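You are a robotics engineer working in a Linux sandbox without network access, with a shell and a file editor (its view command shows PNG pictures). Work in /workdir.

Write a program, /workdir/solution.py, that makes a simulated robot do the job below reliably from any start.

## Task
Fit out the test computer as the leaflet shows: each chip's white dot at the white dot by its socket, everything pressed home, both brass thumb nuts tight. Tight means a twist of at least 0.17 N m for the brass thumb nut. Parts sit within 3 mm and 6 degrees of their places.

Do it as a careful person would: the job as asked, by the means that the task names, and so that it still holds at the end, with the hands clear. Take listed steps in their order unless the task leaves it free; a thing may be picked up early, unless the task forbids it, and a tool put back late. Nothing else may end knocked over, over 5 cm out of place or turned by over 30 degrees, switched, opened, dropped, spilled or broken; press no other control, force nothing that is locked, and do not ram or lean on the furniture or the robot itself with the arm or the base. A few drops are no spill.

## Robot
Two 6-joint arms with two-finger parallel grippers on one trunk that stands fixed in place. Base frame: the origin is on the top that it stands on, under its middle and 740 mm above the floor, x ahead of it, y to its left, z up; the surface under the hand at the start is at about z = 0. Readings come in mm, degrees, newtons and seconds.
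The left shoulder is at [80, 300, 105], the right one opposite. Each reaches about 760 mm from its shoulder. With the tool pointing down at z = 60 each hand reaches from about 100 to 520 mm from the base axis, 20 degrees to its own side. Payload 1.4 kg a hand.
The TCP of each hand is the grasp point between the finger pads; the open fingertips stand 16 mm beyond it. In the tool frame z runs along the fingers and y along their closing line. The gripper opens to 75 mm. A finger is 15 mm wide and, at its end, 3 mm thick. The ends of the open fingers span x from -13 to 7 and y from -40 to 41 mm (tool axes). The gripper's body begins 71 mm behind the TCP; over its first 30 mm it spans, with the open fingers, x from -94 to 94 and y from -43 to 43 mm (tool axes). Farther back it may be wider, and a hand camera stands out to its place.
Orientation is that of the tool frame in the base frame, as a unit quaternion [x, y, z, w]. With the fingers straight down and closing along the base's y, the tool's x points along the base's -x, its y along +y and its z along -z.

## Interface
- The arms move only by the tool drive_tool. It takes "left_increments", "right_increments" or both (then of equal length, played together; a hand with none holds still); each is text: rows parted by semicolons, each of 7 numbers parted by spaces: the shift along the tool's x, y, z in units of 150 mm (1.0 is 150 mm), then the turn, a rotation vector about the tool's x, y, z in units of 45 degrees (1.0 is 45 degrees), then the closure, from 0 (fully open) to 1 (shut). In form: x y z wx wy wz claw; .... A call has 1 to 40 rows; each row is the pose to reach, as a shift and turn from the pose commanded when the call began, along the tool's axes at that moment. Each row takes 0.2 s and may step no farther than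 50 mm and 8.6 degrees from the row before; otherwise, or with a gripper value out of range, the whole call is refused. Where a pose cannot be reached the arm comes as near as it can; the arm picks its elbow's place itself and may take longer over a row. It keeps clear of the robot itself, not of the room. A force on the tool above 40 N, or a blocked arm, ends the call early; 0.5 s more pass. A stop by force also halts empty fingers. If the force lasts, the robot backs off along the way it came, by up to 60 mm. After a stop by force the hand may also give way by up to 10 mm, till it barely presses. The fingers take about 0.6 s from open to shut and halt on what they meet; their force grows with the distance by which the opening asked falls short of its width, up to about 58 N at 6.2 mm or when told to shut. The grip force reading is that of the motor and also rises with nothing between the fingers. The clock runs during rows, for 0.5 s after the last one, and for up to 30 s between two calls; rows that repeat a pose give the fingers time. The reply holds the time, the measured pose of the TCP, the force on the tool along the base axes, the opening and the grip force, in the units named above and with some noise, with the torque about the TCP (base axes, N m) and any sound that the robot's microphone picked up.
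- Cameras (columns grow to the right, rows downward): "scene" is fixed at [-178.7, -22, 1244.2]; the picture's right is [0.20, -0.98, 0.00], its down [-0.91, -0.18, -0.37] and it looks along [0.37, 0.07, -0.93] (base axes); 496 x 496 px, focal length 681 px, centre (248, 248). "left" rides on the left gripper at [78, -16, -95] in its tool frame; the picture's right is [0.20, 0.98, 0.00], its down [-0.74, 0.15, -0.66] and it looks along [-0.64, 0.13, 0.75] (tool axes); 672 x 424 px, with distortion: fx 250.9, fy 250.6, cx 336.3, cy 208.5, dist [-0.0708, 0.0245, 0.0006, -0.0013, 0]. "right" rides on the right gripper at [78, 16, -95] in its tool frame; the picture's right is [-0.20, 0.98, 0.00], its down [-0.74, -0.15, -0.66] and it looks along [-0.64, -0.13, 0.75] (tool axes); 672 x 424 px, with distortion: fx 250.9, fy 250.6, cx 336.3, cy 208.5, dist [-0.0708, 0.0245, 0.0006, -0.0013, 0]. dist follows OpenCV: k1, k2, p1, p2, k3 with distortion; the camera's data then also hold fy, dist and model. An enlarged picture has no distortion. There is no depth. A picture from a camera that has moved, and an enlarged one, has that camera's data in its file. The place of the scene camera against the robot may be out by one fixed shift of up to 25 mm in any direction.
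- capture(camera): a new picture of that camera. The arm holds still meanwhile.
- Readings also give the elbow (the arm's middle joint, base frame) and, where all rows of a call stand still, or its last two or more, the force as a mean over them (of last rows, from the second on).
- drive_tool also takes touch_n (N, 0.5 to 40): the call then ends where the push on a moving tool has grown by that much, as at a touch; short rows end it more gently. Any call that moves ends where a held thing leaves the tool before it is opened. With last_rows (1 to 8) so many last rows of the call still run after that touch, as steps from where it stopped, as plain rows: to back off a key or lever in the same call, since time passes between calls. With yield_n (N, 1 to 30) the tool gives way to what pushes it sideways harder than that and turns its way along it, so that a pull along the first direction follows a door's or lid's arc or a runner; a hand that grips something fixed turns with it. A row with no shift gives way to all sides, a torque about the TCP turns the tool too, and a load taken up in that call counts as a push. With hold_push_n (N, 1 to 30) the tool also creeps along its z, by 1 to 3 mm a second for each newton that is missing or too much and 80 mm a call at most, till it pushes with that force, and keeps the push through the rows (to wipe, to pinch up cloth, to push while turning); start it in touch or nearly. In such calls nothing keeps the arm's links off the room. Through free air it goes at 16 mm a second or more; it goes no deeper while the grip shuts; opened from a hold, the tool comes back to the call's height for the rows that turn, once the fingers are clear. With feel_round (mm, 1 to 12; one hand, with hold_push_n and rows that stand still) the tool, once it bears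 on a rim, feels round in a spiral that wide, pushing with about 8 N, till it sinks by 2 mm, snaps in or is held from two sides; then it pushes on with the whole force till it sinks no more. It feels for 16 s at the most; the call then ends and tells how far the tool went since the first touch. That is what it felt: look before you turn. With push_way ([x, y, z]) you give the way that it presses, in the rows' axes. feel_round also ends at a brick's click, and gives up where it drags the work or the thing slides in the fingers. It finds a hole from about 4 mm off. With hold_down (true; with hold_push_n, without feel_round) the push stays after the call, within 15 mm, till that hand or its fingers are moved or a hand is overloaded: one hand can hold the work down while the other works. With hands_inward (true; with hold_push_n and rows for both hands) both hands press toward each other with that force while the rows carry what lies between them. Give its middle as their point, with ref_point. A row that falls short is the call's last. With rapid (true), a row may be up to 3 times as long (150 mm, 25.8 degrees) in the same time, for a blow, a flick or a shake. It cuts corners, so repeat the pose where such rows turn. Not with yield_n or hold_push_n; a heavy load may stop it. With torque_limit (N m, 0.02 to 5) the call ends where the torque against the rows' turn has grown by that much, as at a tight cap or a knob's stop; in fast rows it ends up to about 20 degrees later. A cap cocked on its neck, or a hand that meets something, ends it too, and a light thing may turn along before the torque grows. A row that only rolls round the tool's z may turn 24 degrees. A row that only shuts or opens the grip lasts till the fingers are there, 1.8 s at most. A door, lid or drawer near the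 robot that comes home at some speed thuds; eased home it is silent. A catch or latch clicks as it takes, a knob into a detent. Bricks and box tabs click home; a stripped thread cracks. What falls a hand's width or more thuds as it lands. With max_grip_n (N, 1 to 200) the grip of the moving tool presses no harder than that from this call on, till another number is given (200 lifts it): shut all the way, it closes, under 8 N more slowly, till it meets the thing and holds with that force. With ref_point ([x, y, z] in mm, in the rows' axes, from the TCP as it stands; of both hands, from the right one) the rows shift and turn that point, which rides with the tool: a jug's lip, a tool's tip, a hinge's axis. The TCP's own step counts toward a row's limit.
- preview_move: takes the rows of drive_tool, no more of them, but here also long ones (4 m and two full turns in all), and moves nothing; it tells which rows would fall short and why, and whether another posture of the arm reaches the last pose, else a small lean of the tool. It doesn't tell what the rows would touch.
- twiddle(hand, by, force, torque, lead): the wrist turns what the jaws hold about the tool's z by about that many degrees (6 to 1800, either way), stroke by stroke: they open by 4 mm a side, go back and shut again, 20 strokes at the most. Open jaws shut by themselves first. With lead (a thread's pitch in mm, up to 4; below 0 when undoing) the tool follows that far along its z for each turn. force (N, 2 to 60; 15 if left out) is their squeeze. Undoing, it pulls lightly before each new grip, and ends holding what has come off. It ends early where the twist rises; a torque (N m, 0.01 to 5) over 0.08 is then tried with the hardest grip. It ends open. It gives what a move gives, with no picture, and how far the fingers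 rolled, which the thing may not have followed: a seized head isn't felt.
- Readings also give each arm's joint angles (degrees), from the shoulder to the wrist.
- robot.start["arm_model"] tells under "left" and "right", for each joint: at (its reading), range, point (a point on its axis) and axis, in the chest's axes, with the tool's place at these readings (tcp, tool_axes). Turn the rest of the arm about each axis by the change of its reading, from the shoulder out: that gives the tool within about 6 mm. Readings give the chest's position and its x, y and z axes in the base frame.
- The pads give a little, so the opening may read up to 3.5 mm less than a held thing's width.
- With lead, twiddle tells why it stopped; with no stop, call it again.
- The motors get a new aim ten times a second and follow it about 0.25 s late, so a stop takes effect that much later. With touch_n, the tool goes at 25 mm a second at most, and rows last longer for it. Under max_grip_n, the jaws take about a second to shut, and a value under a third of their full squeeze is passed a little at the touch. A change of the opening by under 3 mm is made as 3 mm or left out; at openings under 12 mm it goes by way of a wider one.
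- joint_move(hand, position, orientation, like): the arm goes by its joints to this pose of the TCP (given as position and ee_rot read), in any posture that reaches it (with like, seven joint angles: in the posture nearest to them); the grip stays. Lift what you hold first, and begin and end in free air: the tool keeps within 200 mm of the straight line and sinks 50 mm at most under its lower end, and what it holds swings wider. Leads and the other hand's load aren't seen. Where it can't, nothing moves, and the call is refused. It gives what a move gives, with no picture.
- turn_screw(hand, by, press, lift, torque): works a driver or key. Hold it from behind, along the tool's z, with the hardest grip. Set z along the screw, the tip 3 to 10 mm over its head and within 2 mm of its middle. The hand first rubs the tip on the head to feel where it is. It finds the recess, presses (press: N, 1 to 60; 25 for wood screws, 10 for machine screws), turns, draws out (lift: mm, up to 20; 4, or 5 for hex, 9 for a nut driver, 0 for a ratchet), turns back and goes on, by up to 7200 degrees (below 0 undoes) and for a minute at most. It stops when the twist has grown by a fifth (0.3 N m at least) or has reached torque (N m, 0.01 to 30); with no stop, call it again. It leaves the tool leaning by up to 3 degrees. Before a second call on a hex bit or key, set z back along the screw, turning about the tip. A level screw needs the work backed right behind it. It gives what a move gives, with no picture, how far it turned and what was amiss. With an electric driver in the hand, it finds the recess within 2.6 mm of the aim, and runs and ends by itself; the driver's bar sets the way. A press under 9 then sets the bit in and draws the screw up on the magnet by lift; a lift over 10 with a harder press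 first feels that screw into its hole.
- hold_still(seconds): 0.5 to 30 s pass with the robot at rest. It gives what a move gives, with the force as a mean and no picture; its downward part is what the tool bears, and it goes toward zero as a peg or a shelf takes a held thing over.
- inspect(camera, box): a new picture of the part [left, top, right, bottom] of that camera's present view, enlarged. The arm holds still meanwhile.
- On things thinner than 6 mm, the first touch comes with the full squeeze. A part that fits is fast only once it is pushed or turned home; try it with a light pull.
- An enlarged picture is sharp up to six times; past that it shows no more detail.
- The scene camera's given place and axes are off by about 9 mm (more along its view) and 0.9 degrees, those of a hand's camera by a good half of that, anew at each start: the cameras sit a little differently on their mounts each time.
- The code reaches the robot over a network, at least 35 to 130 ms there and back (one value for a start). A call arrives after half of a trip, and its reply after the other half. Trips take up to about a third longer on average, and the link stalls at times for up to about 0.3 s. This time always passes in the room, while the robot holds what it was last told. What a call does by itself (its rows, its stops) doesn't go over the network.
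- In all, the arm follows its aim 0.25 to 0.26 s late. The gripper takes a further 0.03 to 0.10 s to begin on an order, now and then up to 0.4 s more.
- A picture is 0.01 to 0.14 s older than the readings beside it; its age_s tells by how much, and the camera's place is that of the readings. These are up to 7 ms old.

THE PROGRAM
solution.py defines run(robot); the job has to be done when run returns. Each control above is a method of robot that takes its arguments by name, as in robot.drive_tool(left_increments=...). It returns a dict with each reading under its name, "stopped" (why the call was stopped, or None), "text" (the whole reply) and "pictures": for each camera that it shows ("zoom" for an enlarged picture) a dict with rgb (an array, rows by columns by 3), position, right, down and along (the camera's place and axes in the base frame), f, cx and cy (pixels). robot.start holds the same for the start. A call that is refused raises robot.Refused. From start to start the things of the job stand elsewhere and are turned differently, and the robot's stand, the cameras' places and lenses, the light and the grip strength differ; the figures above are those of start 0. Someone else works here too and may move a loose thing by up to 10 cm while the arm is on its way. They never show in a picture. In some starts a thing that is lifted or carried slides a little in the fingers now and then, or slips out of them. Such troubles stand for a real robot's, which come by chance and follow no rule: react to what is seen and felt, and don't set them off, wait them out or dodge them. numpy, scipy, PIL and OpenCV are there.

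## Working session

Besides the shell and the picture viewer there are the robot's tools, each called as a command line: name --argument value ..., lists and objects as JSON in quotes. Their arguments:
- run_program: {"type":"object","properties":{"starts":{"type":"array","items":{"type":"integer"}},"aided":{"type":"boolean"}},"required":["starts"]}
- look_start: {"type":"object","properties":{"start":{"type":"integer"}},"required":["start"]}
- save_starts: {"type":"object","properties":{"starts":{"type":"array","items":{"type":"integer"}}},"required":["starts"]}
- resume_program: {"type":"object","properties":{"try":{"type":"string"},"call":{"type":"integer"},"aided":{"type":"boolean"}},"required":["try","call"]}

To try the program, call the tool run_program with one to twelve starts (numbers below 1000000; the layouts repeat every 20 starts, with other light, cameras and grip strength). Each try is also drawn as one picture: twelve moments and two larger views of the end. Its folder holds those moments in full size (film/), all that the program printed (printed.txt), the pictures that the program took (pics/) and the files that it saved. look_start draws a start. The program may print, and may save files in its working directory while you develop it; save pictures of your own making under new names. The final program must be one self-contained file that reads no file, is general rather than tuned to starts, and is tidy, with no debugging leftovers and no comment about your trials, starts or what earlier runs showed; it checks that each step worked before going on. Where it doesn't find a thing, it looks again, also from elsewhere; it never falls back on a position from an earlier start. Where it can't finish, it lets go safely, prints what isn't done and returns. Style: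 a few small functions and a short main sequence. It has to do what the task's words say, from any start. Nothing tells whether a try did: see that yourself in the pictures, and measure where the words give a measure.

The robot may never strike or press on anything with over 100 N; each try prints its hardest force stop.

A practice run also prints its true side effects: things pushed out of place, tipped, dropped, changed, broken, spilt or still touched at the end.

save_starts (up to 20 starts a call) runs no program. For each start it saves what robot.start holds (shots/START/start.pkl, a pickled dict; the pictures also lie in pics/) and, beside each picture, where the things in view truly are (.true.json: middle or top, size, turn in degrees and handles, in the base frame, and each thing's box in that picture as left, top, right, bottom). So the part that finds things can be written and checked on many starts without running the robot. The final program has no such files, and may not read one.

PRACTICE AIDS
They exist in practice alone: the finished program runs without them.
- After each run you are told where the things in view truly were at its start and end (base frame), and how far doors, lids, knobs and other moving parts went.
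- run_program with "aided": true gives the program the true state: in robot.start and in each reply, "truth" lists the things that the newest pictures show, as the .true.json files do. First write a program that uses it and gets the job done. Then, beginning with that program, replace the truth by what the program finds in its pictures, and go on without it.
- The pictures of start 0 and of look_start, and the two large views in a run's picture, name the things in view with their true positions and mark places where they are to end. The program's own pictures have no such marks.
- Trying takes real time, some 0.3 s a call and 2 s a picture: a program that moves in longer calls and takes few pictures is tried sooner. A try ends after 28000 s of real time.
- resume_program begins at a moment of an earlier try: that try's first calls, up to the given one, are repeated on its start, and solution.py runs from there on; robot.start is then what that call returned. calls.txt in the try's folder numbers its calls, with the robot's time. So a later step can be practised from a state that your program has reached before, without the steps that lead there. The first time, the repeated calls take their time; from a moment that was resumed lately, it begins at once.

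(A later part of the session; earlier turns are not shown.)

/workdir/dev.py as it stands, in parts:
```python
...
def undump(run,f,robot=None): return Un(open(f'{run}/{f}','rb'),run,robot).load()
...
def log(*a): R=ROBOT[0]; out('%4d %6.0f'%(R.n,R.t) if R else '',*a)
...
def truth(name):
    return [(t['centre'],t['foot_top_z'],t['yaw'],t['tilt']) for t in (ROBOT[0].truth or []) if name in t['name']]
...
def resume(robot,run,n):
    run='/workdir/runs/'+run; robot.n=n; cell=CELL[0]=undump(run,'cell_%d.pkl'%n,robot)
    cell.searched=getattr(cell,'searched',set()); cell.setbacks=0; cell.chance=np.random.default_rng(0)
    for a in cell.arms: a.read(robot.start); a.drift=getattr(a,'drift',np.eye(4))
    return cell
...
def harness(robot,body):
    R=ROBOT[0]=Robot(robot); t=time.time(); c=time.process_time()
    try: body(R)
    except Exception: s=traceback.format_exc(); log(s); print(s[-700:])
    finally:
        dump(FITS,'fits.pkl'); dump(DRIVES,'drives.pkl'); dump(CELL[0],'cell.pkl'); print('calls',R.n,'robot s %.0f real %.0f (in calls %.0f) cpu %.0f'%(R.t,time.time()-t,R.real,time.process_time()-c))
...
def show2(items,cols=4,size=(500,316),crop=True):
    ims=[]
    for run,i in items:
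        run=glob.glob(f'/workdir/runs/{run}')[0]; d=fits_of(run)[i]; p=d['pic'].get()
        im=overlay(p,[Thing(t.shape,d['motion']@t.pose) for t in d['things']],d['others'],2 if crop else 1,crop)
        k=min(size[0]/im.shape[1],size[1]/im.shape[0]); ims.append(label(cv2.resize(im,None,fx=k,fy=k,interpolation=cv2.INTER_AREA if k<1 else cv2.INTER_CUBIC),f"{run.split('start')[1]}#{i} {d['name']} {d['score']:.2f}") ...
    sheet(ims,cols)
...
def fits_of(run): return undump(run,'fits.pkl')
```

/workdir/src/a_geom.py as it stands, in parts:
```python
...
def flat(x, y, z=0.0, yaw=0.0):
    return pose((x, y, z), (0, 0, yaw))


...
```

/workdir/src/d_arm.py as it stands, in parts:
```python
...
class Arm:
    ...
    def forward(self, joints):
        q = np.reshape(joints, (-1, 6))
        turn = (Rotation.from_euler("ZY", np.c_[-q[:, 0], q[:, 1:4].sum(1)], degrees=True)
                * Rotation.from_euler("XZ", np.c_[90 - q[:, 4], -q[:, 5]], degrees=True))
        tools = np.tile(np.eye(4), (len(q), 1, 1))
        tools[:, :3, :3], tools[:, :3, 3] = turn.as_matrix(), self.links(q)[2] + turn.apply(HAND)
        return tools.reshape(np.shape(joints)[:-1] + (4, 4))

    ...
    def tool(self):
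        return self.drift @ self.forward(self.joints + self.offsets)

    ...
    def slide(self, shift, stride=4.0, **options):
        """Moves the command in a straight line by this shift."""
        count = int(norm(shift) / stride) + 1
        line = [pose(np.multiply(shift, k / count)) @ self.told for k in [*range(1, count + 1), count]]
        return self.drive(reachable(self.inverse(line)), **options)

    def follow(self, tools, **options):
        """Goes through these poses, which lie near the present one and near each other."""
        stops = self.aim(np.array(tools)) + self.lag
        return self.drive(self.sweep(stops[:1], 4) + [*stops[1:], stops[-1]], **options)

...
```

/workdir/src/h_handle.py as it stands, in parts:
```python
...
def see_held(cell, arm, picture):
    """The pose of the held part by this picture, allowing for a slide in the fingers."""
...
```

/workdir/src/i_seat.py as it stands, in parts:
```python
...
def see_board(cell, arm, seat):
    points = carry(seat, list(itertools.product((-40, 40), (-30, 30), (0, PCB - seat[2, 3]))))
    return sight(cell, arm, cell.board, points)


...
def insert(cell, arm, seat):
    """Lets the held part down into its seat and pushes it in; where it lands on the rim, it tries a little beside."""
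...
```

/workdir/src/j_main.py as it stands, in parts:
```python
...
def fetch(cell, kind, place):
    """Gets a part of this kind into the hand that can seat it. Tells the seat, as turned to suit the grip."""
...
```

```bash
cd /workdir; cat src/g_survey.py; cat summ.py
```

```text
# ---------------------------------------------------------------- finding things

AREA = np.array([(u, v, 0) for u in range(-385, 386, 35) for v in range(-370, 191, 35)])
LOOKOUTS = np.array([(swing, *bend, pitch, yaw, roll) for swing, bend, pitch, yaw, roll in itertools.product(
    range(-140, 141, 20), ((-20, 85), (-15, 120), (0, 90), (15, 90), (25, 60), (35, 60)), (35, 60, 83), (70, 90, 110), (-100, -50, 0, 50, 100))])


def fitted_as(part):
    return FUSE if part.kind is LYING_FUSE else part.kind


def missing(cell):
    """The holders and kinds of parts that are yet to be found."""
    wanted = Counter(kind for kind, _ in SEATS) - Counter(map(fitted_as, cell.parts))
    return [shape for shape in (TRAY, RACK) if all(holder.shape is not shape for holder in cell.holders)] + list(wanted.elements())


def in_view(arm, cameras, points):
    """For each camera pose and point, from 0 to 1: how well the point shows past the fingers."""
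    offsets = points - cameras[:, None, :3, 3]
    x, y, z = np.moveaxis(offsets @ cameras[:, :3, :3], -1, 0)
    distance, (wide, high) = norm(offsets, axis=2), arm.lens.centre / arm.lens.f * 0.9
    shown = (abs(x) < wide * z) & (abs(y) < high * z) & ((y < -0.15 * z) | (abs(x) > 0.8 * z))
    return shown * np.clip((520 - distance) / 120, 0, 1) * np.clip(-offsets[..., 2] / distance / 0.2 - 2.8, 0, 1)


def resting(relief, part, eye):
    """The poses along the line of sight in which a part would rest on what is there, the nearest to this one first."""
    ray = part.pose[:3, 3] - eye
    shifts = np.outer(np.arange(-25, 25, 0.25), ray / -ray[2])
    sunk = np.r_[False, relief.intrusion(carry(part.pose, part.kind.skin) + shifts[1:, None], 0) > 0.3, True]
    return [pose(shift) @ part.pose for shift in sorted(shifts[np.diff(sunk.astype(int)) > 0], key=norm)]


def alone(relief, part):
    """Whether a part lies on the table, with nothing beside it that it could lean on."""
    return part.pose[2, 3] < 1 and relief.intrusion(carry(raised(part.pose, -part.pose[2, 3]), part.kind.skin), 1) <= MARGINS[1] + 2


def admit(cell, part):
    """Adds a part to the known ones, if such a one is missing and there is room for it."""
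    if fitted_as(part) in missing(cell) and all(within(part, other, (0.5, 0.5, -1)).mean() < 0.1 for other in cell.parts):
        log("FOUND", part.kind.name, "stock" if part.holder else "loose", gap(np.eye(4), inv(part.holder.pose) @ part.pose if part.holder else part.pose))
        cell.parts.append(part)


def middle_of(kind):
    return pose(kind.shape.bounds[0].mean(0))


def fit_holder(cell, arm, holder, doubt):
    picture = arm.look(corners_of(holder, 3 * doubt))
    found = fit(picture, [holder, Thing(COVER[holder.shape], holder.pose)], arm.hand(picture) + cell.things(holder),
                (doubt, doubt, 0.5, 0.3, 0.3, doubt * 0.6), tries=10, enough=0.8)
    return picture, found


def find_holder(cell, arm, holder, least):
    _, found = fit_holder(cell, arm, holder, 7)
    if found.score > least and found.count > 150:
        cell.shift(holder, found.motion)
        cell.holders.append(holder)


def find_stock(cell, arm, holder, least):
    """Looks for the missing parts in the places that this holder has for them."""
    picture, found = fit_holder(cell, arm, holder, 3)
    if found.score < 0.65 or found.count < 100:
        return
    picture.pose = cell.shift(holder, found.motion) @ inv(found.motion) @ picture.pose
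    others, wanted = arm.hand(picture) + cell.things(), missing(cell)
    guesses = [Part(kind, holder.pose @ place, holder) for kind, place in STOCK[holder.shape] if kind in wanted]
    fits = [(fit(picture, [part], others, PLAY[holder.shape]), part) for part in guesses]
    for found, part in sorted(fits, key=lambda pair: -pair[0].score):
        part.pose = found.motion @ part.pose
        if found.score > least and found.count > 40 and right_colour(picture, part, arm.hand(picture) + cell.things()):
            log("score", part.kind.name, found.score, found.count)
            admit(cell, part)


def fit_loose(cell, arm, picture, part, guesses):
    """Gives the part the pose that fits best, from guesses with their doubt and its frame, either way round.

    Tells the score, and by how much the other way round falls short of it."""
    others, middle, ways = arm.hand(picture) + cell.things(part), middle_of(part.kind), []
    for turn in (0, 180) if part.kind in (LYING_FUSE, *CHIPS) else (0,):
        fits = []
        for guess, doubt, frame in guesses:
            guess = guess @ middle @ flat(0, 0, 0, turn) @ inv(middle)
            found = fit(picture, [Thing(part.shape, guess)], others, doubt, frame, 8, 0.85)
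            fits.append((found.score * (found.count > 25), found.motion @ guess))
        ways.append(max(fits, key=lambda pair: pair[0]))
    score, part.pose = max(ways, key=lambda pair: pair[0])
    log("score", part.kind.name, [round(way[0], 2) for way in ways], gap(np.eye(4), part.pose))
    return score * right_colour(picture, part, others), abs(score - (min(way[0] for way in ways) if ways[1:] else 0))


def in_full_view(arm, picture, part):
    pixels = picture.pixels(carry(part.pose, part.kind.skin))
    return np.mean(picture.holds(pixels) & (cast(picture, pixels, arm.hand(picture))[2] < 0)) > 0.85


def find_loose(cell, arm, part, least):
    """Looks closely at a place where a part may lie: flat on the table, else on or against another thing."""
    picture, relief, middle = arm.look(corners_of(part, 15)), Relief(cell.things()), middle_of(part.kind)
    span, part.seen_from = 0.6 * np.ptp(part.kind.skin, axis=0).max() + 15, picture.pose[:3, 3]
    _, part.pose = next(spot(picture, part.shape, part.pose @ flat(*middle[:2, 3]), span, 0.7), (0, part.pose))
    if in_full_view(arm, picture, part):
        guesses = [(guess, (3, 3, 3, *[0.5 if alone(relief, Part(part.kind, guess)) else 12] * 2, 6), guess @ middle)
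                   for guess in resting(relief, part, part.seen_from)[:3]]
        if fit_loose(cell, arm, picture, part, guesses)[0] > least - 0.2:
            part.pose = resting(relief, part, part.seen_from)[0]
            admit(cell, part)


def parallax(part, eyes):
    """The sine of the angle between the first line of sight to a part and those from these places."""
    first, rays = part.seen_from - part.pose[:3, 3], eyes - part.pose[:3, 3]
    return norm(np.cross(first, rays), axis=-1) / norm(first) / norm(rays, axis=-1)


def confirm(cell, arm, part, least):
    """A second look at a loose part, from elsewhere, tells how far off along the first line of sight it lies."""
    picture, middle = arm.look(corners_of(part, 15)), part.pose @ middle_of(part.kind)
    if not in_full_view(arm, picture, part):
        return
    frame = pose(middle[:3, 3], Rotation.align_vectors([part.seen_from - middle[:3, 3]], [(0, 0, 1)])[0].as_rotvec(degrees=True))
    relief = Relief(cell.things(part))
    level = alone(relief, part)
    guess = (part.pose, (4, 4, 2, 0.5, 0.5, 4), middle) if level else (part.pose, (1.5, 1.5, 7, 8, 8, 8), frame)
    score, lead = fit_loose(cell, arm, picture, part, [guess])
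    if score < least - 0.25:
        log("DROPPED", part.kind.name)
        cell.parts.remove(part)
        return
    rest = resting(relief, part, picture.pose[:3, 3])[0]
    part.pose = rest if level or part.pose[2, 3] - rest[2, 3] < 2.5 else part.pose
    part.seen_from = None if lead > 0.1 else picture.pose[:3, 3]
    log("CONFIRMED", part.kind.name, level, gap(np.eye(4), part.pose))


def candidates(cell, arm, picture, shape, turn):
    """Likely places on the table that no known thing accounts for."""
    screens = arm.hand(picture) + [Thing(ROOM, cell.board.pose), Thing(STANDS, np.eye(4))]
    for score, place in itertools.islice(spot(picture, shape, cell.board.pose @ flat(0, -90), 480, 2, turn), 30):
        middle = carry(place, shape.bounds[0].mean(0))
        near = norm(carry(cell.board.pose, AREA) - middle, axis=1).min() < 35 and norm(middle - picture.pose[:3, 3]) < 520
        _, paint, (seen,) = cast(picture, picture.pixels(middle[None]), screens + cell.things())
        on_top = seen >= len(screens) and score > 0.3 and likeness(np.log(paint[0, :3] + DARK), shape.paints[0]) < 0.3
        if score > 0.15 and near and (seen < 0 or on_top):
            log("candidate", score, middle, seen)
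            yield place


def unsure(cell):
    return [part for part in cell.parts if part.seen_from is not None]


def lacking(cell):
    """The known holders that may hold a missing part."""
    return [holder for holder in cell.holders if any(kind in missing(cell) for kind, _ in STOCK[holder.shape])]


def search(cell, arm, least):
    """Looks for all that is missing in the present view; a fit has to have about the least score."""
    picture = arm.true_view(arm.robot.inspect(camera=arm.side, box=[0, 0, *map(int, arm.lens.size)])["pictures"]["zoom"])
    found = fit(picture, [cell.board], arm.hand(picture) + cell.things(cell.board), (2, 2, 2, 0.7, 0.7, 0.7), picture.pose, 4)
    if found.score > 0.5 and found.count > 60:
        arm.drift, picture.pose = inv(found.motion) @ arm.drift, inv(found.motion) @ picture.pose
    for shape in (RACK, TRAY):
        for place in itertools.islice(candidates(cell, arm, picture, shape, 45), 3 * (shape in missing(cell))):
            if shape in missing(cell):
                find_holder(cell, arm, Thing(shape, place), least)
    for holder in cell.holders:
        shown = in_view(arm, picture.pose[None], carry(holder.pose, holder.shape.points[::20])).mean()
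        if shown > 0.3:
            find_stock(cell, arm, holder, least)
        if shown > 0.7:
            cell.searched.add(holder.shape)
    for part in unsure(cell):
        if in_view(arm, picture.pose[None], part.pose[None, :3, 3]) > 0.7 and parallax(part, picture.pose[:3, 3]) > 0.3:
            confirm(cell, arm, part, least)
    for kind in (BAR, SINK, NUT, FUSE, *CHIPS * (TRAY in cell.searched)):
        loose = LYING_FUSE if kind is FUSE else kind
        for place in itertools.islice(candidates(cell, arm, picture, loose.shape, 90), 3 * (kind in missing(cell))):
            if kind in missing(cell):
                find_loose(cell, arm, Part(loose, place), least)


def survey(cell, enough, around):
    """Looks over the table from one place after another, first around this point, till enough() holds."""
    points = carry(cell.board.pose, AREA)
    need = 0.1 + np.exp(-(norm(points - around, axis=1) / 250) ** 2)
    lookouts = list(itertools.product(cell.arms, LOOKOUTS))
    cameras = np.concatenate([arm.forward(LOOKOUTS) @ arm.mount for arm in cell.arms])
    views, eyes, fresh = in_view(cell.arms[0], cameras, points), cameras[:, :3, 3], np.ones(len(cameras))
    for count in range(20):
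        if enough() and not unsure(cell):
            return
        focus = sum(0.8 ** count * (norm(points - holder.pose[:3, 3], axis=1) < 100) for holder in lacking(cell))
        merit = views @ (need + focus) * (not enough())
        for part in unsure(cell):
            shown = in_view(cell.arms[0], cameras, corners_of(part, 15)).min(1) * np.clip(parallax(part, eyes) / 0.15 - 2, 0, 1)
            merit += shown * 2000 / norm(eyes - part.pose[:3, 3], axis=1)
        merit *= fresh * np.repeat((1, 0.7) if cell.active.side == "right" else (1, 0.4), len(LOOKOUTS))
        relief = cell.relief()
        best = next(k for k in np.argsort(-merit) if intrusion(lookouts[k][0], lookouts[k][1][None], relief, OPENING, wide=True)[0] == 0)
        arm, joints = lookouts[best]
        fresh *= 1 - np.exp(-(norm(eyes - eyes[best], axis=1) / 30) ** 2)
        cell.take_up(arm)
        if cell.try_travel(arm, joints):
            log("LOOKOUT", arm.side, joints)
            search(cell, arm, max(0.8 - 0.02 * count, 0.6))
            need *= 1 - 0.75 * views[best]
import sys,glob,re
def num(l): return re.sub(r'(\d\.\d\d)\d+',r'\1',re.sub(r'\s+',' ',l)).replace('[ ','[')
for pat in sys.argv[1:]:
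  for run in sorted(glob.glob('/workdir/runs/'+pat)):
    print('==',run.split('/')[-1]); cur=''
    for l in open(run+'/log.txt'):
        w=l.split()
        if len(w)<3: continue
        if w[2]=='STEP':
            if cur: print(cur)
            cur=f'{w[0]} #{w[3]} {w[4][:5]}'
        elif not cur: continue
        elif w[2]=='MOVE': cur+=' %s%s t%.0f'%('L' if ' left ' in l else 'R','' if 'True' in l else '(relay)',float(l.split('tilt')[1].split()[0]))
        elif w[2]=='miss': cur+='.'
        elif w[2]=='pushed': cur+=' p%s=%.1f'%(w[3],float(w[4]))
        elif w[2]=='seen': cur+=' s%.1f(%.2f)'%(float(w[6]),float(w[5]))
        elif w[2]=='SLID': cur+=' SLID'
        elif w[2]=='stood': cur+=' stood%.0f'%float(w[3])
        elif w[2]=='stroke': cur+=' stroke%s..%s'%(w[3],w[4])
        elif w[2]=='tighten': cur+=' T'+w[4][0]
        elif w[2]=='TROUBLE': cur+=' !!@%s %s'%(w[0],' '.join(w[3:]))
        elif w[2]=='REPLY': cur+=' <%s@%s>'%(l.split('|')[1].strip()[:30],w[0])
        elif w[2]=='NO': cur+=' NOROUTE@'+w[0]
        elif w[2]=='LOOKOUT': cur+=' look'
    print(cur)
```

```bash
cd /workdir; cat src/c_vision.py
```

```text
# ---------------------------------------------------------------- seeing

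DARK = 20.0


class Picture:
    """A picture without distortion, with the pose of its camera (x right, y down, z along the view)."""

    def __init__(self, data, tint=1.0):
        self.rgb, self.f = data["rgb"], data["f"]
        self.centre = np.array([data["cx"], data["cy"]]) - 0.5
        self.size = np.array(self.rgb.shape[1::-1])
        self.pose = pose(data["position"])
        self.pose[:3, :3] = Rotation.from_matrix(np.array([data["right"], data["down"], data["along"]]).T).as_matrix()
        self.given = self.pose
        self.log = np.log(cv2.GaussianBlur((self.rgb / tint).astype(np.float32), (0, 0), 0.8) + DARK)

    def pixels(self, points):
        local = carry(inv(self.pose), points)
        return self.f * local[..., :2] / np.maximum(local[..., 2:], 1) + self.centre

    def rays(self, pixels):
        return np.c_[(pixels - self.centre) / self.f, np.ones(len(pixels))] @ self.pose[:3, :3].T

    def holds(self, pixels, margin=3):
        return np.all((pixels > margin) & (pixels < self.size - margin), axis=-1)

    def sample(self, pixels):
        return cv2.remap(self.log, pixels.astype(np.float32), None, cv2.INTER_LINEAR, borderMode=cv2.BORDER_REPLICATE)

    def frame(self, points):
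        """A box of the picture's own proportions round these points, which shows up to 4.5 pixels a millimetre."""
        pixels = np.clip(self.pixels(points), 0, self.size)
        least = max(self.f / norm(np.mean(points, 0) - self.pose[:3, 3]) / 4.5, 1 / 6)
        span = self.size * min(max(*(np.ptp(pixels, axis=0) + 16) / self.size, least), 1)
        corner = np.clip((pixels.min(0) + pixels.max(0) - span) / 2, 0, self.size - span)
        return [int(value) for value in (*corner, *(corner + span))]


def cast(picture, pixels, things):
    """Depth, expected colour and shine, and number of the thing that shows at each pixel (-1 for the table)."""
    rays, eye = picture.rays(pixels), picture.pose[:3, 3]
    depth, paint, seen = np.full(len(rays), 1e4), np.tile(np.array(TABLE, float), (len(rays), 1)), np.full(len(rays), -1)
    for number, thing in enumerate(things):
        shape, local, origin = thing.shape, rays @ thing.pose[:3, :3], carry(inv(thing.pose), eye)
        middles, radii = shape.bounds.mean(1) - origin, norm(np.ptp(shape.bounds, axis=1), axis=1) / 2
        near = (middles @ local.T) ** 2 >= np.outer((middles ** 2).sum(1) - radii ** 2, (local ** 2).sum(1))
        for index in np.flatnonzero(near.any(1)):
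            rows, planes = np.flatnonzero(near[index]), shape.planes[index]
            slope = local[rows] @ planes[:, :3].T + 1e-12
            reach = -(planes[:, :3] @ origin + planes[:, 3]) / slope
            enter = np.where(slope < 0, reach, -np.inf)
            first, face = enter.max(1), enter.argmax(1)
            hit = (first > 0) & (first < np.where(slope > 0, reach, np.inf).min(1)) & (first < depth[rows])
            depth[rows[hit]], seen[rows[hit]], paint[rows[hit]] = first[hit], number, shape.paints[index]
            paint[rows[hit], :3] *= 0.55 + 0.45 * np.clip(planes[face[hit], :3] @ thing.pose[2, :3], 0, 1)[:, None]
    return depth, paint, seen


@dataclass
class Edges:
    """Edge points that ought to show: place, direction, the log colours on their two sides, whether they shine,
    and their worth, which is greater where few others run the same way."""
    points: np.ndarray
    tangents: np.ndarray
    before: np.ndarray
    after: np.ndarray
    shiny: np.ndarray
    source: np.ndarray
    worth: np.ndarray


def across(picture, points, tangents):
    pixels = picture.pixels(points)
    along = picture.pixels(points + 0.1 * tangents) - pixels
    return pixels, along[:, ::-1] * [1, -1] / (norm(along, axis=1, keepdims=True) + 1e-9)


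def visible_edges(picture, things, others, most=500):
    points, tangents, source = [], [], []
    for number, thing in enumerate(things):
        shape, eye = thing.shape, carry(inv(thing.pose), picture.pose[:3, 3])
        placed = carry(thing.pose, shape.points)
        rows = np.flatnonzero(((shape.faces @ np.r_[eye, 1]).max(1) > 0) & picture.holds(picture.pixels(placed), 6))
        points.append(placed[rows])
        tangents.append(shape.tangents[rows] @ thing.pose[:3, :3].T)
        source.append(np.c_[np.full(len(rows), number), rows])
    keep = slice(None, None, sum(map(len, points)) // (3 * most) + 1)
    points, tangents, source = (np.concatenate(part)[keep] for part in (points, tangents, source))
    pixels, normals = across(picture, points, tangents)
    depth, paint, _ = cast(picture, np.concatenate([pixels + k * normals for k in (-2.5, -0.3, 0.3, 2.5)]), things + others)
    depth, colour, shiny = depth.reshape(4, -1), np.log(paint[:, :3] + DARK).reshape(4, -1, 3), paint[:, 3].reshape(4, -1).any(0)
    own = carry(inv(picture.pose), points)[:, 2]
    clean = (norm(colour[0] - colour[1], axis=1) < 0.25) & (norm(colour[2] - colour[3], axis=1) < 0.25)
    stands_out = norm(colour[2] - colour[1], axis=1) > np.where(shiny, 0.1, 0.4)
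    shown = (depth[1:3].min(0) > own * (1 - 2 / picture.f) - 0.3) & clean & stands_out
    worth = ((normals[shown] @ normals[shown].T) ** 8).sum(1) ** -0.5
    return Edges(points[shown], tangents[shown], colour[1, shown], colour[2, shown], shiny[shown], source[shown],
                 worth * len(worth) / max(worth.sum(), 1e-9))


def hue(log_colour):
    return log_colour - log_colour.mean(-1, keepdims=True)


def edge_evidence(picture, edges, points, tangents, reach):
    """For each edge point: how well each step across it, out to reach pixels, looks like that edge."""
    pixels, normals = across(picture, points, tangents)
    strip = picture.sample(pixels[:, None] + normals[:, None] * np.arange(-reach - 3, reach + 4)[:, None])
    step = (edges.after - edges.before).astype(np.float32)
    step = hue(step) + (step - hue(step)) / (1 + (norm(hue(step), axis=1, keepdims=True) / 0.6) ** 4)
    size, plain, hues = norm(step, axis=1, keepdims=True), np.exp(strip), hue(strip)
    slope, jump = (np.where(edges.shiny[:, None], norm(change, axis=2), np.einsum("nsc,nc->ns", change, step / size))
                   for change in (plain[:, 3:-1] - plain[:, 1:-3], strip[:, 5:-1] - strip[:, 1:-5]))
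    wrong = (((hues[:, :-6] - hue(edges.before)[:, None]) ** 2).sum(2) + ((hues[:, 6:] - hue(edges.after)[:, None]) ** 2).sum(2))
    left, middle, right = slope[:, :-2], slope[:, 1:-1], slope[:, 2:]
    peak = (middle > left) & (middle >= right) & (middle > 0)
    offset = np.arange(-reach, reach + 1) + (left - right) / np.minimum(2 * (left - 2 * middle + right), -1e-6)
    strength = np.clip(jump / np.clip(0.5 * size, 0.25, 0.5), 0, 1) ** 2 * np.exp(-wrong / 0.3) * peak
    return pixels, normals, np.where(peak, offset, 0), strength


def best_shift(picture, edges, reach):
    """The shift in the picture, within reach pixels, at which the most edges are met."""
    _, normals, _, strength = edge_evidence(picture, edges, edges.points, edges.tangents, int(1.5 * reach) + 2)
    strength = cv2.dilate(strength.astype(np.float32), np.ones((1, 3 + 2 * (reach // 12)), np.uint8))
    steps = np.linspace(-reach, reach, min(2 * reach + 1, 25))
    shifts = np.array(list(itertools.product(steps, steps)))
    columns = np.rint(normals @ shifts.T).astype(int) + strength.shape[1] // 2
    votes = edges.worth @ np.take_along_axis(strength, columns, 1) * (1 - 0.1 * norm(shifts, axis=1) / reach)
    return shifts[votes.argmax()]


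@dataclass
class Fit:
    """A motion, the share of the edges that are then met, their number, and the motion's inverse covariance."""
    motion: np.ndarray
    score: float = 0.0
    count: int = 0
    weight: np.ndarray = None


def refine(picture, things, others, doubt, frame, step):
    """One descent of fit, from this step on."""
    prior, reach = np.diag(1 / doubt ** 2), 40
    for stage, span in enumerate((40, 12, 16, 10, 7, 5, 4, 3, 3, 2, 2)):
        if stage and span > reach:
            continue
        motion = frame @ pose(step[:3], step[3:]) @ inv(frame)
        if stage in (0, 1, 7):
            edges, base = visible_edges(picture, [Thing(t.shape, motion @ t.pose) for t in things], others), inv(motion)
            if len(edges.points) < 12:
                return Fit(np.eye(4))
        points, tangents = carry(motion @ base, edges.points), edges.tangents @ (motion @ base)[:3, :3].T
        normals, local = across(picture, points, tangents)[1], carry(inv(picture.pose), points)
        pull = np.c_[normals, -(normals * local[:, :2]).sum(1) / local[:, 2]] * picture.f / local[:, 2:]
        pull = pull @ picture.pose[:3, :3].T @ frame[:3, :3]
        slopes = np.c_[pull, np.radians(np.cross(carry(inv(frame), points) - step[:3], pull))]
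        if stage == 0:
            reach = int(np.clip(2.5 * np.percentile(norm(slopes * doubt, axis=1), 80), 4, 40))
        if stage < 2:
            span = min(span, reach)
            offset, strength = normals @ best_shift(picture, edges, span), np.ones(len(points))
        else:
            _, _, offset, strength = edge_evidence(picture, edges, points, tangents, span)
            choice = (strength * np.exp(-0.5 * (offset / (0.7 * span)) ** 2)).argmax(1)[:, None]
            offset, strength = (np.take_along_axis(a, choice, 1)[:, 0] for a in (offset, strength))
        change = np.zeros(6)
        for _ in range(4):
            miss = offset - slopes @ change
            trust = edges.worth * strength / (1 + (miss / (0.3 * span)) ** 2) ** (1 if span > 3 else 2) * min(1, 60 / len(miss)) / (0.25 * span) ** 2
            weight = slopes.T @ (slopes * trust[:, None])
            change = np.linalg.solve(weight + prior, slopes.T @ (offset * trust) - prior @ step)
        step = step + change
    score = np.mean(edges.worth * (strength > 0.2) * (abs(miss) < 1.4)) - 0.002 * step @ prior @ step
    return Fit(frame @ pose(step[:3], step[3:]) @ inv(frame), score, len(miss), weight)


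def fit(picture, things, others, doubt, frame=None, tries=1, enough=0.75):
    """The motion that lays things, as one body, over the picture; others may hide them or show behind them.

    doubt holds how far they may be off, in mm and degrees along the axes of frame (the first one's pose).
    """
    frame, doubt, best = things[0].pose if frame is None else frame, np.array(doubt, float), Fit(np.eye(4))
    for kick in np.random.default_rng(0).normal(size=(tries, 6)) * (np.arange(tries) > 0)[:, None]:
        best = max(best, refine(picture, things, others, doubt, frame, kick * doubt), key=lambda found: found.score)
        if best.score > enough:
            break
    return best


def likeness(log_colours, paint, spread=0.25):
    """From 0 to 1: how well these colours can be that paint, in light or shade."""
    difference = log_colours - np.log(np.array(paint[:3], np.float32) + DARK)
    return np.exp(-0.5 * ((hue(difference) ** 2).sum(-1) / spread ** 2 + (difference.mean(-1) / (0.7 + paint[3])) ** 2))


def right_colour(picture, part, others):
    """Whether the top of a part's body shows, and looks more like its own paint than like that of a similar part."""
    low, high = part.shape.bounds[0]
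    spots = low + (high - low) * np.random.default_rng(0).uniform((0.1, 0.1, 0.7), (0.9, 0.9, 1), (150, 3))
    pixels = picture.pixels(carry(part.pose, spots))
    shown = (cast(picture, pixels, [part] + others)[2] == 0) & picture.holds(pixels)
    if shown.mean() < 0.6:
        return False
    similar = [part.kind] + [kind for family in (CHIPS, CARDS) if part.kind in family for kind in family]
    paints = np.log(np.array([kind.shape.paints[0, :3] for kind in similar]) + DARK)
    misses = norm(hue(np.median(picture.sample(pixels[None, shown])[0], axis=0) - paints), axis=1)
    return misses[0] < misses.min() + 0.04


def spot(picture, shape, around, span, step, turn=90):
    """Likely places of a shape, best first, within span and turn of a pose: where a patch of the size
    and colour of its first solid stands out from what lies on its four sides."""
    (low, high), grid = shape.bounds[0], np.arange(-span, span, step)
    size = np.rint((high - low)[:2] / step / 2).astype(int) * 2 + 1
    rim = max(size.min() // 8 * 2 + 1, 3)
    lattice = np.stack([*np.meshgrid(grid, grid), np.full((len(grid),) * 2, min(high[2] + 5, shape.bounds[..., 2].max()))], -1)
    pixels = picture.pixels(carry(around, lattice))
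    colours = picture.sample(pixels)
    like = likeness(colours, shape.paints[0])
    like = np.where(picture.holds(pixels, 1), like / (like + 3 * likeness(colours, TABLE, 0.07) + 0.3), 0.3).astype(np.float32)
    yaws, scores = np.arange(-turn, turn, np.clip(240 / size.max(), 4, 20)), []
    for yaw in yaws:
        swivel = cv2.getRotationMatrix2D((span / step,) * 2, yaw, 1)
        turned, sides = cv2.warpAffine(like, swivel, like.shape), []
        for axis, patch in ((1, (rim, size[1])), (0, (size[0], rim))):
            beside, reach = cv2.blur(turned, patch), (size[1 - axis] + rim) // 2 + 1
            sides += [np.roll(beside, k, axis) for k in (-reach, reach)]
        score = cv2.blur(turned, size) - 0.3 * np.max(sides, 0) - 0.7 * np.mean(sides, 0)
        scores.append(cv2.warpAffine(score, swivel, like.shape, flags=cv2.WARP_INVERSE_MAP | cv2.INTER_LINEAR))
    best = np.max(scores, 0)
    while best.max() > 0:
        peak = np.unravel_index(best.argmax(), best.shape)
        yaw = yaws[np.argmax([score[peak] for score in scores])]
        yield best[peak], around @ flat(*lattice[peak][:2], 0, yaw) @ flat(*-(low + high)[:2] / 2)
        best[norm(lattice - lattice[peak], axis=2) < 0.7 * step * np.sqrt(size.prod())] = 0
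```

```bash
cd /workdir; awk '$1>=866 && $1<=893' runs/049_start13/log.txt | cut -c1-230 | grep -v "sight BOARD" | head -70
```

```text
 867   1777    fit#108 sight thumb nut 0.84 n=209 [-0.7 -0.2 -0.1 -0.2  0.3 -0. ] 0.3s
 868   1780 gripped [ 0.66 -0.    1.13 -0.   -0.24 -0.  ] 21.3
 871   1785    fit#110 see_held thumb nut 0.87 n=184 [-0.8 -0.4 -0.1 -0.  -0.4 -0.1] 0.0s
 871   1785    fit#111 see_held thumb nut 0.86 n=183 [-0.7 -1.   0.1 -0.6 -0.5 -0.1] 0.4s
 871   1785 miss [  0.93   0.89 -10.15   0.48   0.61   0.83] in hand [-0.79 -0.41 -0.11 -0.01 -0.38 -0.08]
 876   1794    fit#113 see_held thumb nut 0.88 n=182 [-0.9 -0.4 -0.2 -0.1 -0.2 -0.2] 0.0s
 876   1794    fit#114 see_held thumb nut 0.88 n=183 [-0.8 -0.7 -0.2 -0.6 -0.4 -0.2] 0.4s
 876   1794 miss [ 1.   -0.16  1.56  0.55 -0.59  0.09] in hand [-0.9  -0.44 -0.2  -0.13 -0.22 -0.17]
 881   1803    fit#116 see_held thumb nut 0.87 n=184 [-0.9 -0.3  0.  -0.2 -0.1 -0.1] 0.0s
 881   1803    fit#117 see_held thumb nut 0.87 n=183 [-0.8 -0.8  0.2 -0.8 -0.4 -0.2] 0.5s
 881   1803 miss [-0.04 -0.19  0.06  0.2  -0.03  0.23] in hand [-0.87 -0.35  0.03 -0.18 -0.14 -0.13]
 882   1806 stroke -127.5 22.5
 886   1819    fit#119 see_seated thumb nut 0.01 n=186 [ 0.  0. -0. -0.  0. -0.] 0.2s
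 886   1819 seen at seat 0.009175949534408728 -0.02018949249561374 [ 0.02  0.01 -0.02 -0.    0.01 -0.  ]
 890   1833 ran 5.979810507504401 0.8 [-0.04, 0.0, 0.06] []
 893   1840    fit#121 see_seated thumb nut 0.05 n=199 [-0.   0.   0.8 -0.   0.  -0. ] 0.2s
 893   1840 seen at seat 0.047852254470671186 0.8404048405801334 [-0.03  0.02  0.84 -0.    0.   -0.  ]
```

```bash
cd /workdir; cat > t33.py <<'E'
from dev import *
show2([('049_start13',116),('049_start13',119),('049_start13',121)],cols=3,size=(640,420),crop=False)
D=undump('runs/049_start13','drives.pkl')
cell=undump('runs/049_start13','cell.pkl')
a=cell.arms[1]
for d in D:
    if 876<=d['n']<=886:
        P=a.forward(d['joints']+d['offsets']);T=a.forward(d['told']+d['offsets'])
        print(d['n'],P[:3,3],'told-at',gap(P,T),d['force'],d['torque'],d['ok'])
print()
a=cell.arms[0]
for d in D:
    if 745<=d['n']<=765:
        a=cell.arms[d['side']=='right']
        P=a.forward(d['joints']+d['offsets']);T=a.forward(d['told']+d['offsets'])
        print(d['n'],d['side'],P[:3,3],'told-at',gap(P,T),d['force'],d['torque'],d['ok'])
E
python t33.py; grep -n "stroke" runs/049_start13/log.txt
```

```text
877 [314.52  74.37 124.65] told-at [ 1.31 -0.83  0.44  0.18 -0.1  -0.04] [-4.2 -5.  -3.5] [ 0.02 -0.05  0.03] True
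878 [314.64  73.55 127.04] told-at [ 1.   -0.49 -1.06  0.17  0.39 -0.02] [ 0.3 -1.4  0.6] [-0.04  0.01 -0.01] True
879 [313.21  73.49 125.48] told-at [ 2.17 -0.41 -0.04  0.18  0.01 -0.29] [-1.7 -1.6 -1.5] [ 0.02 -0.01  0.  ] True
880 [314.52  73.34 126.36] told-at [ 1.46 -0.22 -0.52  0.26  0.15  0.13] [0.3 0.6 0.4] [-0.01 -0.02 -0.03] True
882 [314.75  74.67 122.83] told-at [  1.12  -1.68 -10.48  -0.83   0.51   0.14] [1.3 0.9 6.2] [-0.17  0.02 -0.02] True
883 [314.73  75.14 120.2 ] told-at [-2.92  0.04 -3.41 -0.42  0.76  0.11] [2.7 2.2 1.9] [0.01 0.06 0.06] True
884 [313.71  74.36 119.66] told-at [-1.9   0.82 -2.87 -0.24  0.47  0.15] [ 0.1 -2.1 -0.4] [-0.03 -0.04  0.01] True
885 [313.24  74.47 124.14] told-at [ 1.84 -1.57 -0.32  0.17  0.28  0.17] [-2.8 -2.5 -1.6] [-0.01 -0.06 -0.06] True

745 left [407.95  77.28 126.19] told-at [ 0.95 -1.38 -1.81  0.08 -0.15 -0.04] [-0.5  0.8  0. ] [-0.01  0.02  0.  ] True
746 left [408.55  76.88 126.37] told-at [ 0.44 -1.39 -2.05 -0.09 -0.01  0.03] [-0.3  0.   0.1] [-0.04  0.02 -0.02] True
748 left [407.32  76.29 126.87] told-at [ 0.7  -1.43 -2.36  0.29 -0.17  0.08] [ 0.1  0.6 -0.1] [-0.03  0.02 -0.01] True
750 left [406.52  75.98 121.49] told-at [  1.52  -1.12 -11.02   0.35   0.19   0.24] [ 1.3 -1.5  8.1] [0.01 0.2  0.04] True
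751 left [410.79  78.24 119.95] told-at [-0.14 -1.29 -5.47  0.19  0.36 -0.96] [-1.6  1.5  0.9] [0.14 0.31 0.04] True
752 left [410.7   78.08 116.09] told-at [-0.05 -1.13 -1.61 -0.06 -0.22 -0.54] [-1.3  1.  -0.7] [0.   0.   0.04] True
753 left [406.7   75.12 122.05] told-at [ 1.74 -1.03 -0.53 -0.04 -0.2   0.35] [-4.1  4.9 -3.3] [-0.05  0.01 -0.03] True
755 left [407.58  74.04 119.18] told-at [ 0.41 -0.35 -1.96  0.15  0.01 -0.02] [-1.6  1.3  0.3] [ 0.    0.   -0.03] True
756 left [407.18  74.51 121.12] told-at [ 0.58 -0.18 -3.66  0.46  0.11  0.21] [-1.   0.6  1.4] [ 0.01  0.01 -0.02] True
757 left [407.87  74.62 118.66] told-at [-0.1  -0.29 -1.2  -0.02  0.05  0.21] [ 1.1 -0.6  0.6] [ 0.05  0.07 -0.03] True
758 left [410.1   77.91 117.14] told-at [-0.43  0.18 -1.42 -0.02  0.79 -0.21] [-2.1  1.5  0.2] [-0.08 -0.03  0.06] True
759 left [409.8   78.01 117.45] told-at [-0.12  0.08 -1.74 -0.09  0.62 -0.27] [-2.8  1.4 -1.7] [-0.02 -0.06  0.06] True
760 left [406.6   76.63 120.89] told-at [ 1.05 -1.35 -1.25 -0.04 -0.12  0.09] [-0.2  0.7  0.9] [0.01 0.01 0.03] True
762 left [406.29  74.74 119.  ] told-at [ 1.49  0.16 -2.98  0.32  0.26 -0.07] [-0.5  0.9  0.8] [-0.01  0.05 -0.01] True
763 left [407.08  74.71 119.31] told-at [ 1.25  0.54 -3.26  0.58  0.07  0.23] [-0.2 -0.5  0.6] [ 0.    0.01 -0.02] True
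764 left [407.89  74.64 118.18] told-at [ 0.44  0.62 -2.13  0.24  0.48 -0.05] [-0.4  0.9 -0.1] [0.02 0.06 0.  ] True
765 left [410.12  78.01 116.74] told-at [ 0.29  0.96 -1.75  0.28  0.81 -0.11] [-2.9  0.   0.9] [0.06 0.06 0.01] True
167: 750   1466 stroke -127.5 37.5
258: 882   1806 stroke -127.5 22.5
```

View /workdir/v/a.png

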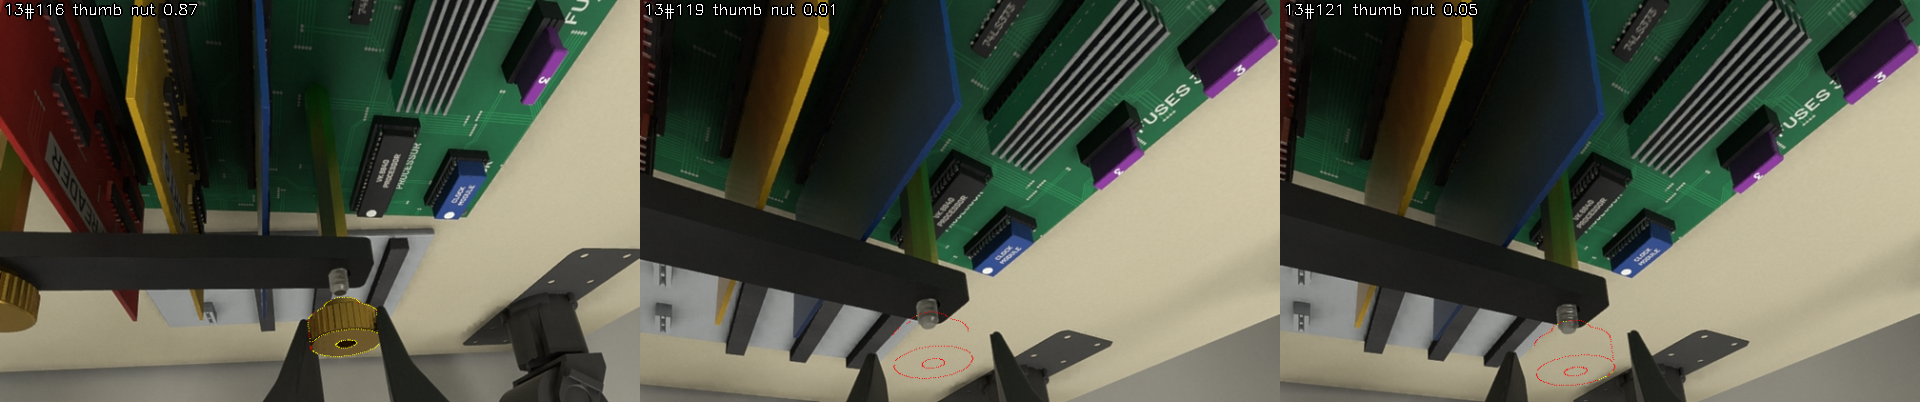

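```bash
cd /workdir; ls runs/049_start13 runs/049_start13/film | head -50; tail -c 1500 runs/049_start13/printed.txt; awk '$1>=882 && $1<=886' runs/049_start13/calls.txt | cut -c1-400; awk '$1>=748 && $1<=790' runs/049_start13/log.txt | grep -v "sight BOARD"| cut -c1-200 | head -30
```

```text
runs/049_start13:
calls.txt
cell.pkl
cell_644.pkl
cell_725.pkl
cell_857.pkl
drives.pkl
film
film.png
fits.pkl
log.txt
pics
printed.txt
solution.py

runs/049_start13/film:
00_1034s.png
01_1149s.png
02_1217s.png
03_1351s.png
04_1499s.png
05_1664s.png
06_1753s.png
07_1948s.png
08_2162s.png
09_2405s.png
10_2536s.png
11_2714s.png
steps done 17
Traceback (most recent call last):
  File "/workdir/dev.py", line 121, in harness
    try: body(R)
         ~~~~^^^
  File "solution.py", line 10, in body
    log('STEP',k,kind.name); do_step(cell,kind,place); checkpoint(); done=k+1
                             ~~~~~~~^^^^^^^^^^^^^^^^^
  File "/workdir/all.py", line 1606, in do_step
core.Trouble: the thumb nut is not fitted

calls 1230 robot s 2713 real 626 (in calls 506) cpu 121
882 1806.4 s drive_tool
883 1811.5 s drive_tool
884 1813.5 s drive_tool
885 1819.0 s drive_tool
886 1819.2 s inspect
 748   1463       held [ 3. 10. -0.] tilt 1 est 1 w 20.9 F [ 0.1  0.6 -0.1]
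 749   1463    fit#78 see_held thumb nut 0.87 n=186 [-0.1 -0.1 -0.1 -0.1  0.2  0. ] 0.0s
 749   1463    fit#79 see_held thumb nut 0.90 n=187 [-0.6 -0.2  0.  -0.3  1.5  0.1] 0.3s
 749   1463 miss [-0.04 -0.13 -0.51  0.5  -0.09  0.1 ] in hand [-0.08 -0.08 -0.12 -0.1   0.16  0.03]
 750   1466       held [ 2.  9. -0.] tilt 0 est 1 w 20.9 F [ 1.3 -1.5  8.1]
 750   1466 stroke -127.5 37.5
 751   1471       held [-0.  8.  2.] tilt 0 est 1 w 20.9 F [-1.6  1.5  0.9]
 754   1479    fit#81 see_seated thumb nut 0.82 n=189 [ 0.3 -0.4 -0.9  0.   0.  -0. ] 0.0s
 754   1479 seen at seat 0.8213671753307954 -0.8828556039361067 [ 0.25 -0.38 -0.88  0.03  0.01 -0.  ]
 758   1491 ran 5.117144396063908 21.3 [-0.08, -0.03, 0.06] [([410.0, 85.0, 106.0], [100.0, 113.0], -81.0, 0)]
 761   1499    fit#83 see_seated thumb nut 0.81 n=198 [ 0.3 -0.4 -0.5  0.1  0.1  0. ] 0.0s
 761   1499 seen at seat 0.8067912875024519 -0.4709840937355517 [ 0.26 -0.39 -0.48  0.08  0.05  0.  ]
 765   1512 ran 4.6461603023283695 21.3 [0.06, 0.06, 0.01] [([410.0, 85.0, 106.0], [99.0, 112.0], 113.0, 0)]
 768   1520    fit#85 see_seated thumb nut 0.83 n=196 [ 0.3 -0.4 -0.5  0.1 -0.  -0. ] 0.0s
 768   1520 seen at seat 0.8349478750799783 -0.4731302168398758 [ 0.26 -0.4  -0.48  0.12 -0.   -0.  ]
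 771   1531 ran 4.173030085488507 21.3 [0.0, 0.08, 0.08] [([410.0, 85.0, 105.0], [99.0, 112.0], -50.0, 0)]
 774   1539    fit#87 see_seated thumb nut 0.89 n=190 [ 0.3 -0.4 -0.5  0.1  0.  -0. ] 0.0s
 774   1539 seen at seat 0.8907826669887273 -0.481638848380791 [ 0.29 -0.38 -0.49  0.09  0.04 -0.  ]
 778   1552 ran 3.691391237107729 21.3 [-0.03, -0.12, 0.05] [([410.0, 85.0, 105.0], [98.0, 111.0], 144.0, 0)]
 781   1560    fit#89 see_seated thumb nut 0.78 n=198 [ 0.3 -0.3 -0.5  0.   0.1 -0. ] 0.0s
 781   1560 seen at seat 0.7778247170226142 -0.4403900256742233 [ 0.26 -0.34 -0.45  0.02  0.06 -0.  ]
 784   1571 ran 3.251001211433514 21.3 [-0.04, 0.13, 0.07] [([410.0, 85.0, 104.0], [98.0, 111.0], -16.0, 0)]
 787   1579    fit#91 see_seated thumb nut 0.78 n=199 [ 0.3 -0.3 -0.4 -0.   0.1 -0. ] 0.0s
 787   1579 seen at seat 0.7770392924115701 -0.39448738270439165 [ 0.28 -0.34 -0.41 -0.02  0.09 -0.  ]
```

```bash
cd /workdir; cat > solution.py <<'E'
import sys; sys.path.insert(0,'/workdir')
from dev import *
def body(robot):
    cell=resume(robot,'049_start13',857)
    kind,place=SEATS[17]
    seat=fetch(cell,kind,place); arm=cell.active; nut=arm.held
    insert(cell,arm,seat)
    grip=inv(nut.in_hand)
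    def look(tag):
        see_held(cell,arm,see_board(cell,arm,seat)); log('EXP',tag,gap(seat,nut.pose),'inhand',gap(arm.tool@inv(grip),nut.pose),arm.force,arm.reply[arm.side+'_wrist_torque'],arm.width,truth('nut'))
    look('down')
    for yaw in range(0,-121,-15):
        arm.follow([seat@flat(0,0,-1,y)@grip for y in (yaw,yaw-7.5,yaw-15)][:3]); look(yaw-15)
    arm.slide((0,0,14)); look('pull')
def run(robot): harness(robot,body)
E
```

```text
(no output)
```

resume_program --try "runs/049_start13" --call 857 --aided true

```text
start 13: the program ran to its end; ended at 1817 s after 42 calls; force stops 0; side effects: pc nut is still touched; picture: runs/050_start13/film.png
truly, at the start (base frame, mm): card clamp bar middle [467.0, 111.0, 4.0], turned 20.0 degrees; processor chip middle [244.0, 211.0, 16.0], turned -86.0 degrees; video chip middle [331.0, 257.0, 16.0], turned 94.0 degrees; test rom chip middle [239.0, 284.0, 16.0], turned 94.0 degrees; test rom chip middle [285.0, 280.0, 16.0], turned -86.0 degrees; clock chip middle [289.0, 212.0, 18.0], turned -86.0 degrees; heat sink middle [474.0, 253.0, 6.0], turned -95.0 degrees; blade fuse middle [256.0, 391.0, 3.0], turned -31.0 degrees; blade fuse middle [164.0, 208.0, 3.0], turned -29.0 degrees; memory module middle [159.0, -190.0, 20.0], turned -86.0 degrees; memory module middle [187.0, -188.0, 20.0], turned -86.0 degrees; memory module middle [215.0, -186.0, 20.0], turned -86.0 degrees; memory module middle [242.0, -184.0, 20.0], turned -86.0 degrees; blue plug-in card middle [312.0, -179.0, 41.0], turned -86.0 degrees; yellow plug-in card middle [346.0, -177.0, 41.0], turned -86.0 degrees; red plug-in card middle [278.0, -181.0, 41.0], turned -86.0 degrees
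truly, at the end (base frame, mm): card clamp bar middle [362.0, 85.0, 91.0], turned 89.0 degrees; processor chip middle [277.0, 118.0, 20.0], turned -90.0 degrees; test rom chip middle [277.0, -67.0, 20.0], turned -90.0 degrees; test rom chip middle [277.0, -16.0, 20.0], turned -90.0 degrees; clock chip middle [237.0, 122.0, 23.0], turned -90.0 degrees; heat sink middle [277.0, 46.0, 29.0], turned 90.0 degrees; blade fuse middle [239.0, 14.0, 27.0], turned -90.0 degrees; blade fuse middle [239.0, 56.0, 27.0], turned 90.0 degrees; memory module middle [328.0, -38.0, 29.0], turned -90.0 degrees; memory module middle [352.0, -38.0, 29.0], turned -90.0 degrees; memory module middle [376.0, -38.0, 29.0], turned -90.0 degrees; memory module middle [400.0, -38.0, 29.0], turned -90.0 degrees; blue plug-in card middle [334.0, 85.0, 52.0], turned -90.0 degrees; yellow plug-in card middle [360.0, 85.0, 52.0], turned -90.0 degrees; red plug-in card middle [386.0, 85.0, 52.0], turned -90.0 degrees; brass thumb nut middle [319.0, 87.0, 109.0], turned -90.0 degrees
calls 899 robot s 1816 real 48 (in calls 36) cpu 12
```

```bash
cd /workdir; grep -E "EXP|miss|gripped" runs/050_start13/log.txt | cut -c1-260; cat > t33.py <<'E'
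from dev import *
F=fits_of('runs/050_start13')
I=[i for i,d in enumerate(F) if d['by']=='see_held'][1::2]
show2([('050_start13',i) for i in I[-10:]],cols=5,size=(380,300),crop=True)
E
python t33.py
```

```text
 867   1770 gripped [ 0.89  0.    0.4  -0.   -0.27 -0.  ] 21.3
 870   1776 miss [ 3.46  2.37 -8.31  1.23  0.03  0.26] in hand [-0.84 -0.41 -0.1  -0.14  0.   -0.14]
 873   1781 miss [ 1.9  -0.38  0.1  -0.16 -0.1  -0.27] in hand [-1.   -0.33  0.12 -0.2  -0.07 -0.11]
 877   1788 miss [-0.66  0.07  0.99  0.1   0.01  0.09] in hand [-0.81 -0.24  0.3  -0.23  0.06 -0.1 ]
 879   1790 EXP down [ 0.94  0.26  8.5   0.9  -0.4  -0.12] inhand [-0.99 -0.42 -0.02 -0.14 -0.12 -0.15] [2.9 2.2 6.1] [-0.13, 0.03, 0.0] 21.3 [([312.0, 88.0, 108.0], [101.0, 115.0], 45.0, 2)]
 881   1793 EXP -15 [  2.07   1.4    8.56   1.35  -0.5  -15.12] inhand [-0.74 -0.14 -0.13 -0.14 -0.04 -0.09] [1.5 0.8 3.7] [-0.09, 0.06, 0.05] 21.3 [([408.0, 59.0, 25.0], [9.0, 41.0], 27.0, 90), ([314.0, 90.0, 108.0], [101.0, 116.0], 30.0, 3)]
 883   1795 EXP -30 [  2.38   2.39   8.49   1.68  -0.58 -29.99] inhand [-0.56  0.01 -0.11 -0.12 -0.   -0.1 ] [-2.  -4.3 -0.4] [0.01, -0.01, 0.04] 21.3 [([316.0, 91.0, 108.0], [101.0, 116.0], 15.0, 3)]
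 885   1798 EXP -45 [  3.     3.11   8.83   1.51   0.07 -44.42] inhand [-0.25  0.16  0.03 -0.07  0.25 -0.04] [2.3 0.8 3.7] [-0.07, 0.03, 0.01] 21.3 [([317.0, 91.0, 108.0], [101.0, 115.0], 0.0, 3)]
 887   1801 EXP -60 [  3.27   4.8    4.94   1.2   -0.08 -59.8 ] inhand [-0.73  0.68  0.17 -0.2  -0.13 -0.07] [ 0.7 -0.1  0.3] [0.01, -0.06, -0.01] 21.3 [([318.0, 92.0, 105.0], [97.0, 112.0], -15.0, 3)]
 889   1804 EXP -75 [  4.12   5.41   4.4    2.15   0.94 -74.88] inhand [-0.25  0.51  0.32  0.28  0.33 -0.04] [-1.2 -2.8 -0.1] [-0.06, 0.03, 0.01] 21.3 [([318.0, 92.0, 105.0], [97.0, 112.0], -30.0, 3)]
 891   1807 EXP -90 [  5.23   4.98   4.4    2.01   0.46 -89.9 ] inhand [-0.03  0.24  0.33  0.11  0.12 -0.01] [ 0.3 -2.  -0.9] [0.05, 0.01, 0.03] 21.3 [([320.0, 91.0, 105.0], [97.0, 112.0], -45.0, 3)]
 893   1809 EXP -105 [   6.17    4.35    4.11    2.3     0.97 -105.24] inhand [ 0.13  0.66  0.45  0.38  0.16 -0.07] [-0.2 -3.  -0.9] [0.06, 0.0, 0.05] 21.3 []
 895   1812 EXP -120 [   6.71    3.82    4.58    2.21    1.26 -120.4 ] inhand [ 0.1   0.63 -0.13  0.39  0.17 -0.04] [3.1 2.6 1.2] [0.02, 0.03, 0.07] 21.3 []
 897   1814 EXP -135 [   7.19    2.95    4.92    2.52    1.43 -135.42] inhand [ 0.35  0.48  0.24  0.18  0.15 -0.04] [-2.  -8.2 -3. ] [0.02, 0.05, 0.04] 21.3 [([321.0, 86.0, 105.0], [97.0, 112.0], -91.0, 3)]
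 899   1816 EXP pull [   4.95    3.82    9.22    1.78    1.18 -135.03] inhand [ 0.24  0.38 -0.01  0.12  0.21  0.01] [1.5 2.6 0.7] [0.07, -0.07, -0.01] 21.3 [([319.0, 87.0, 109.0], [102.0, 116.0], -90.0, 3)]
```

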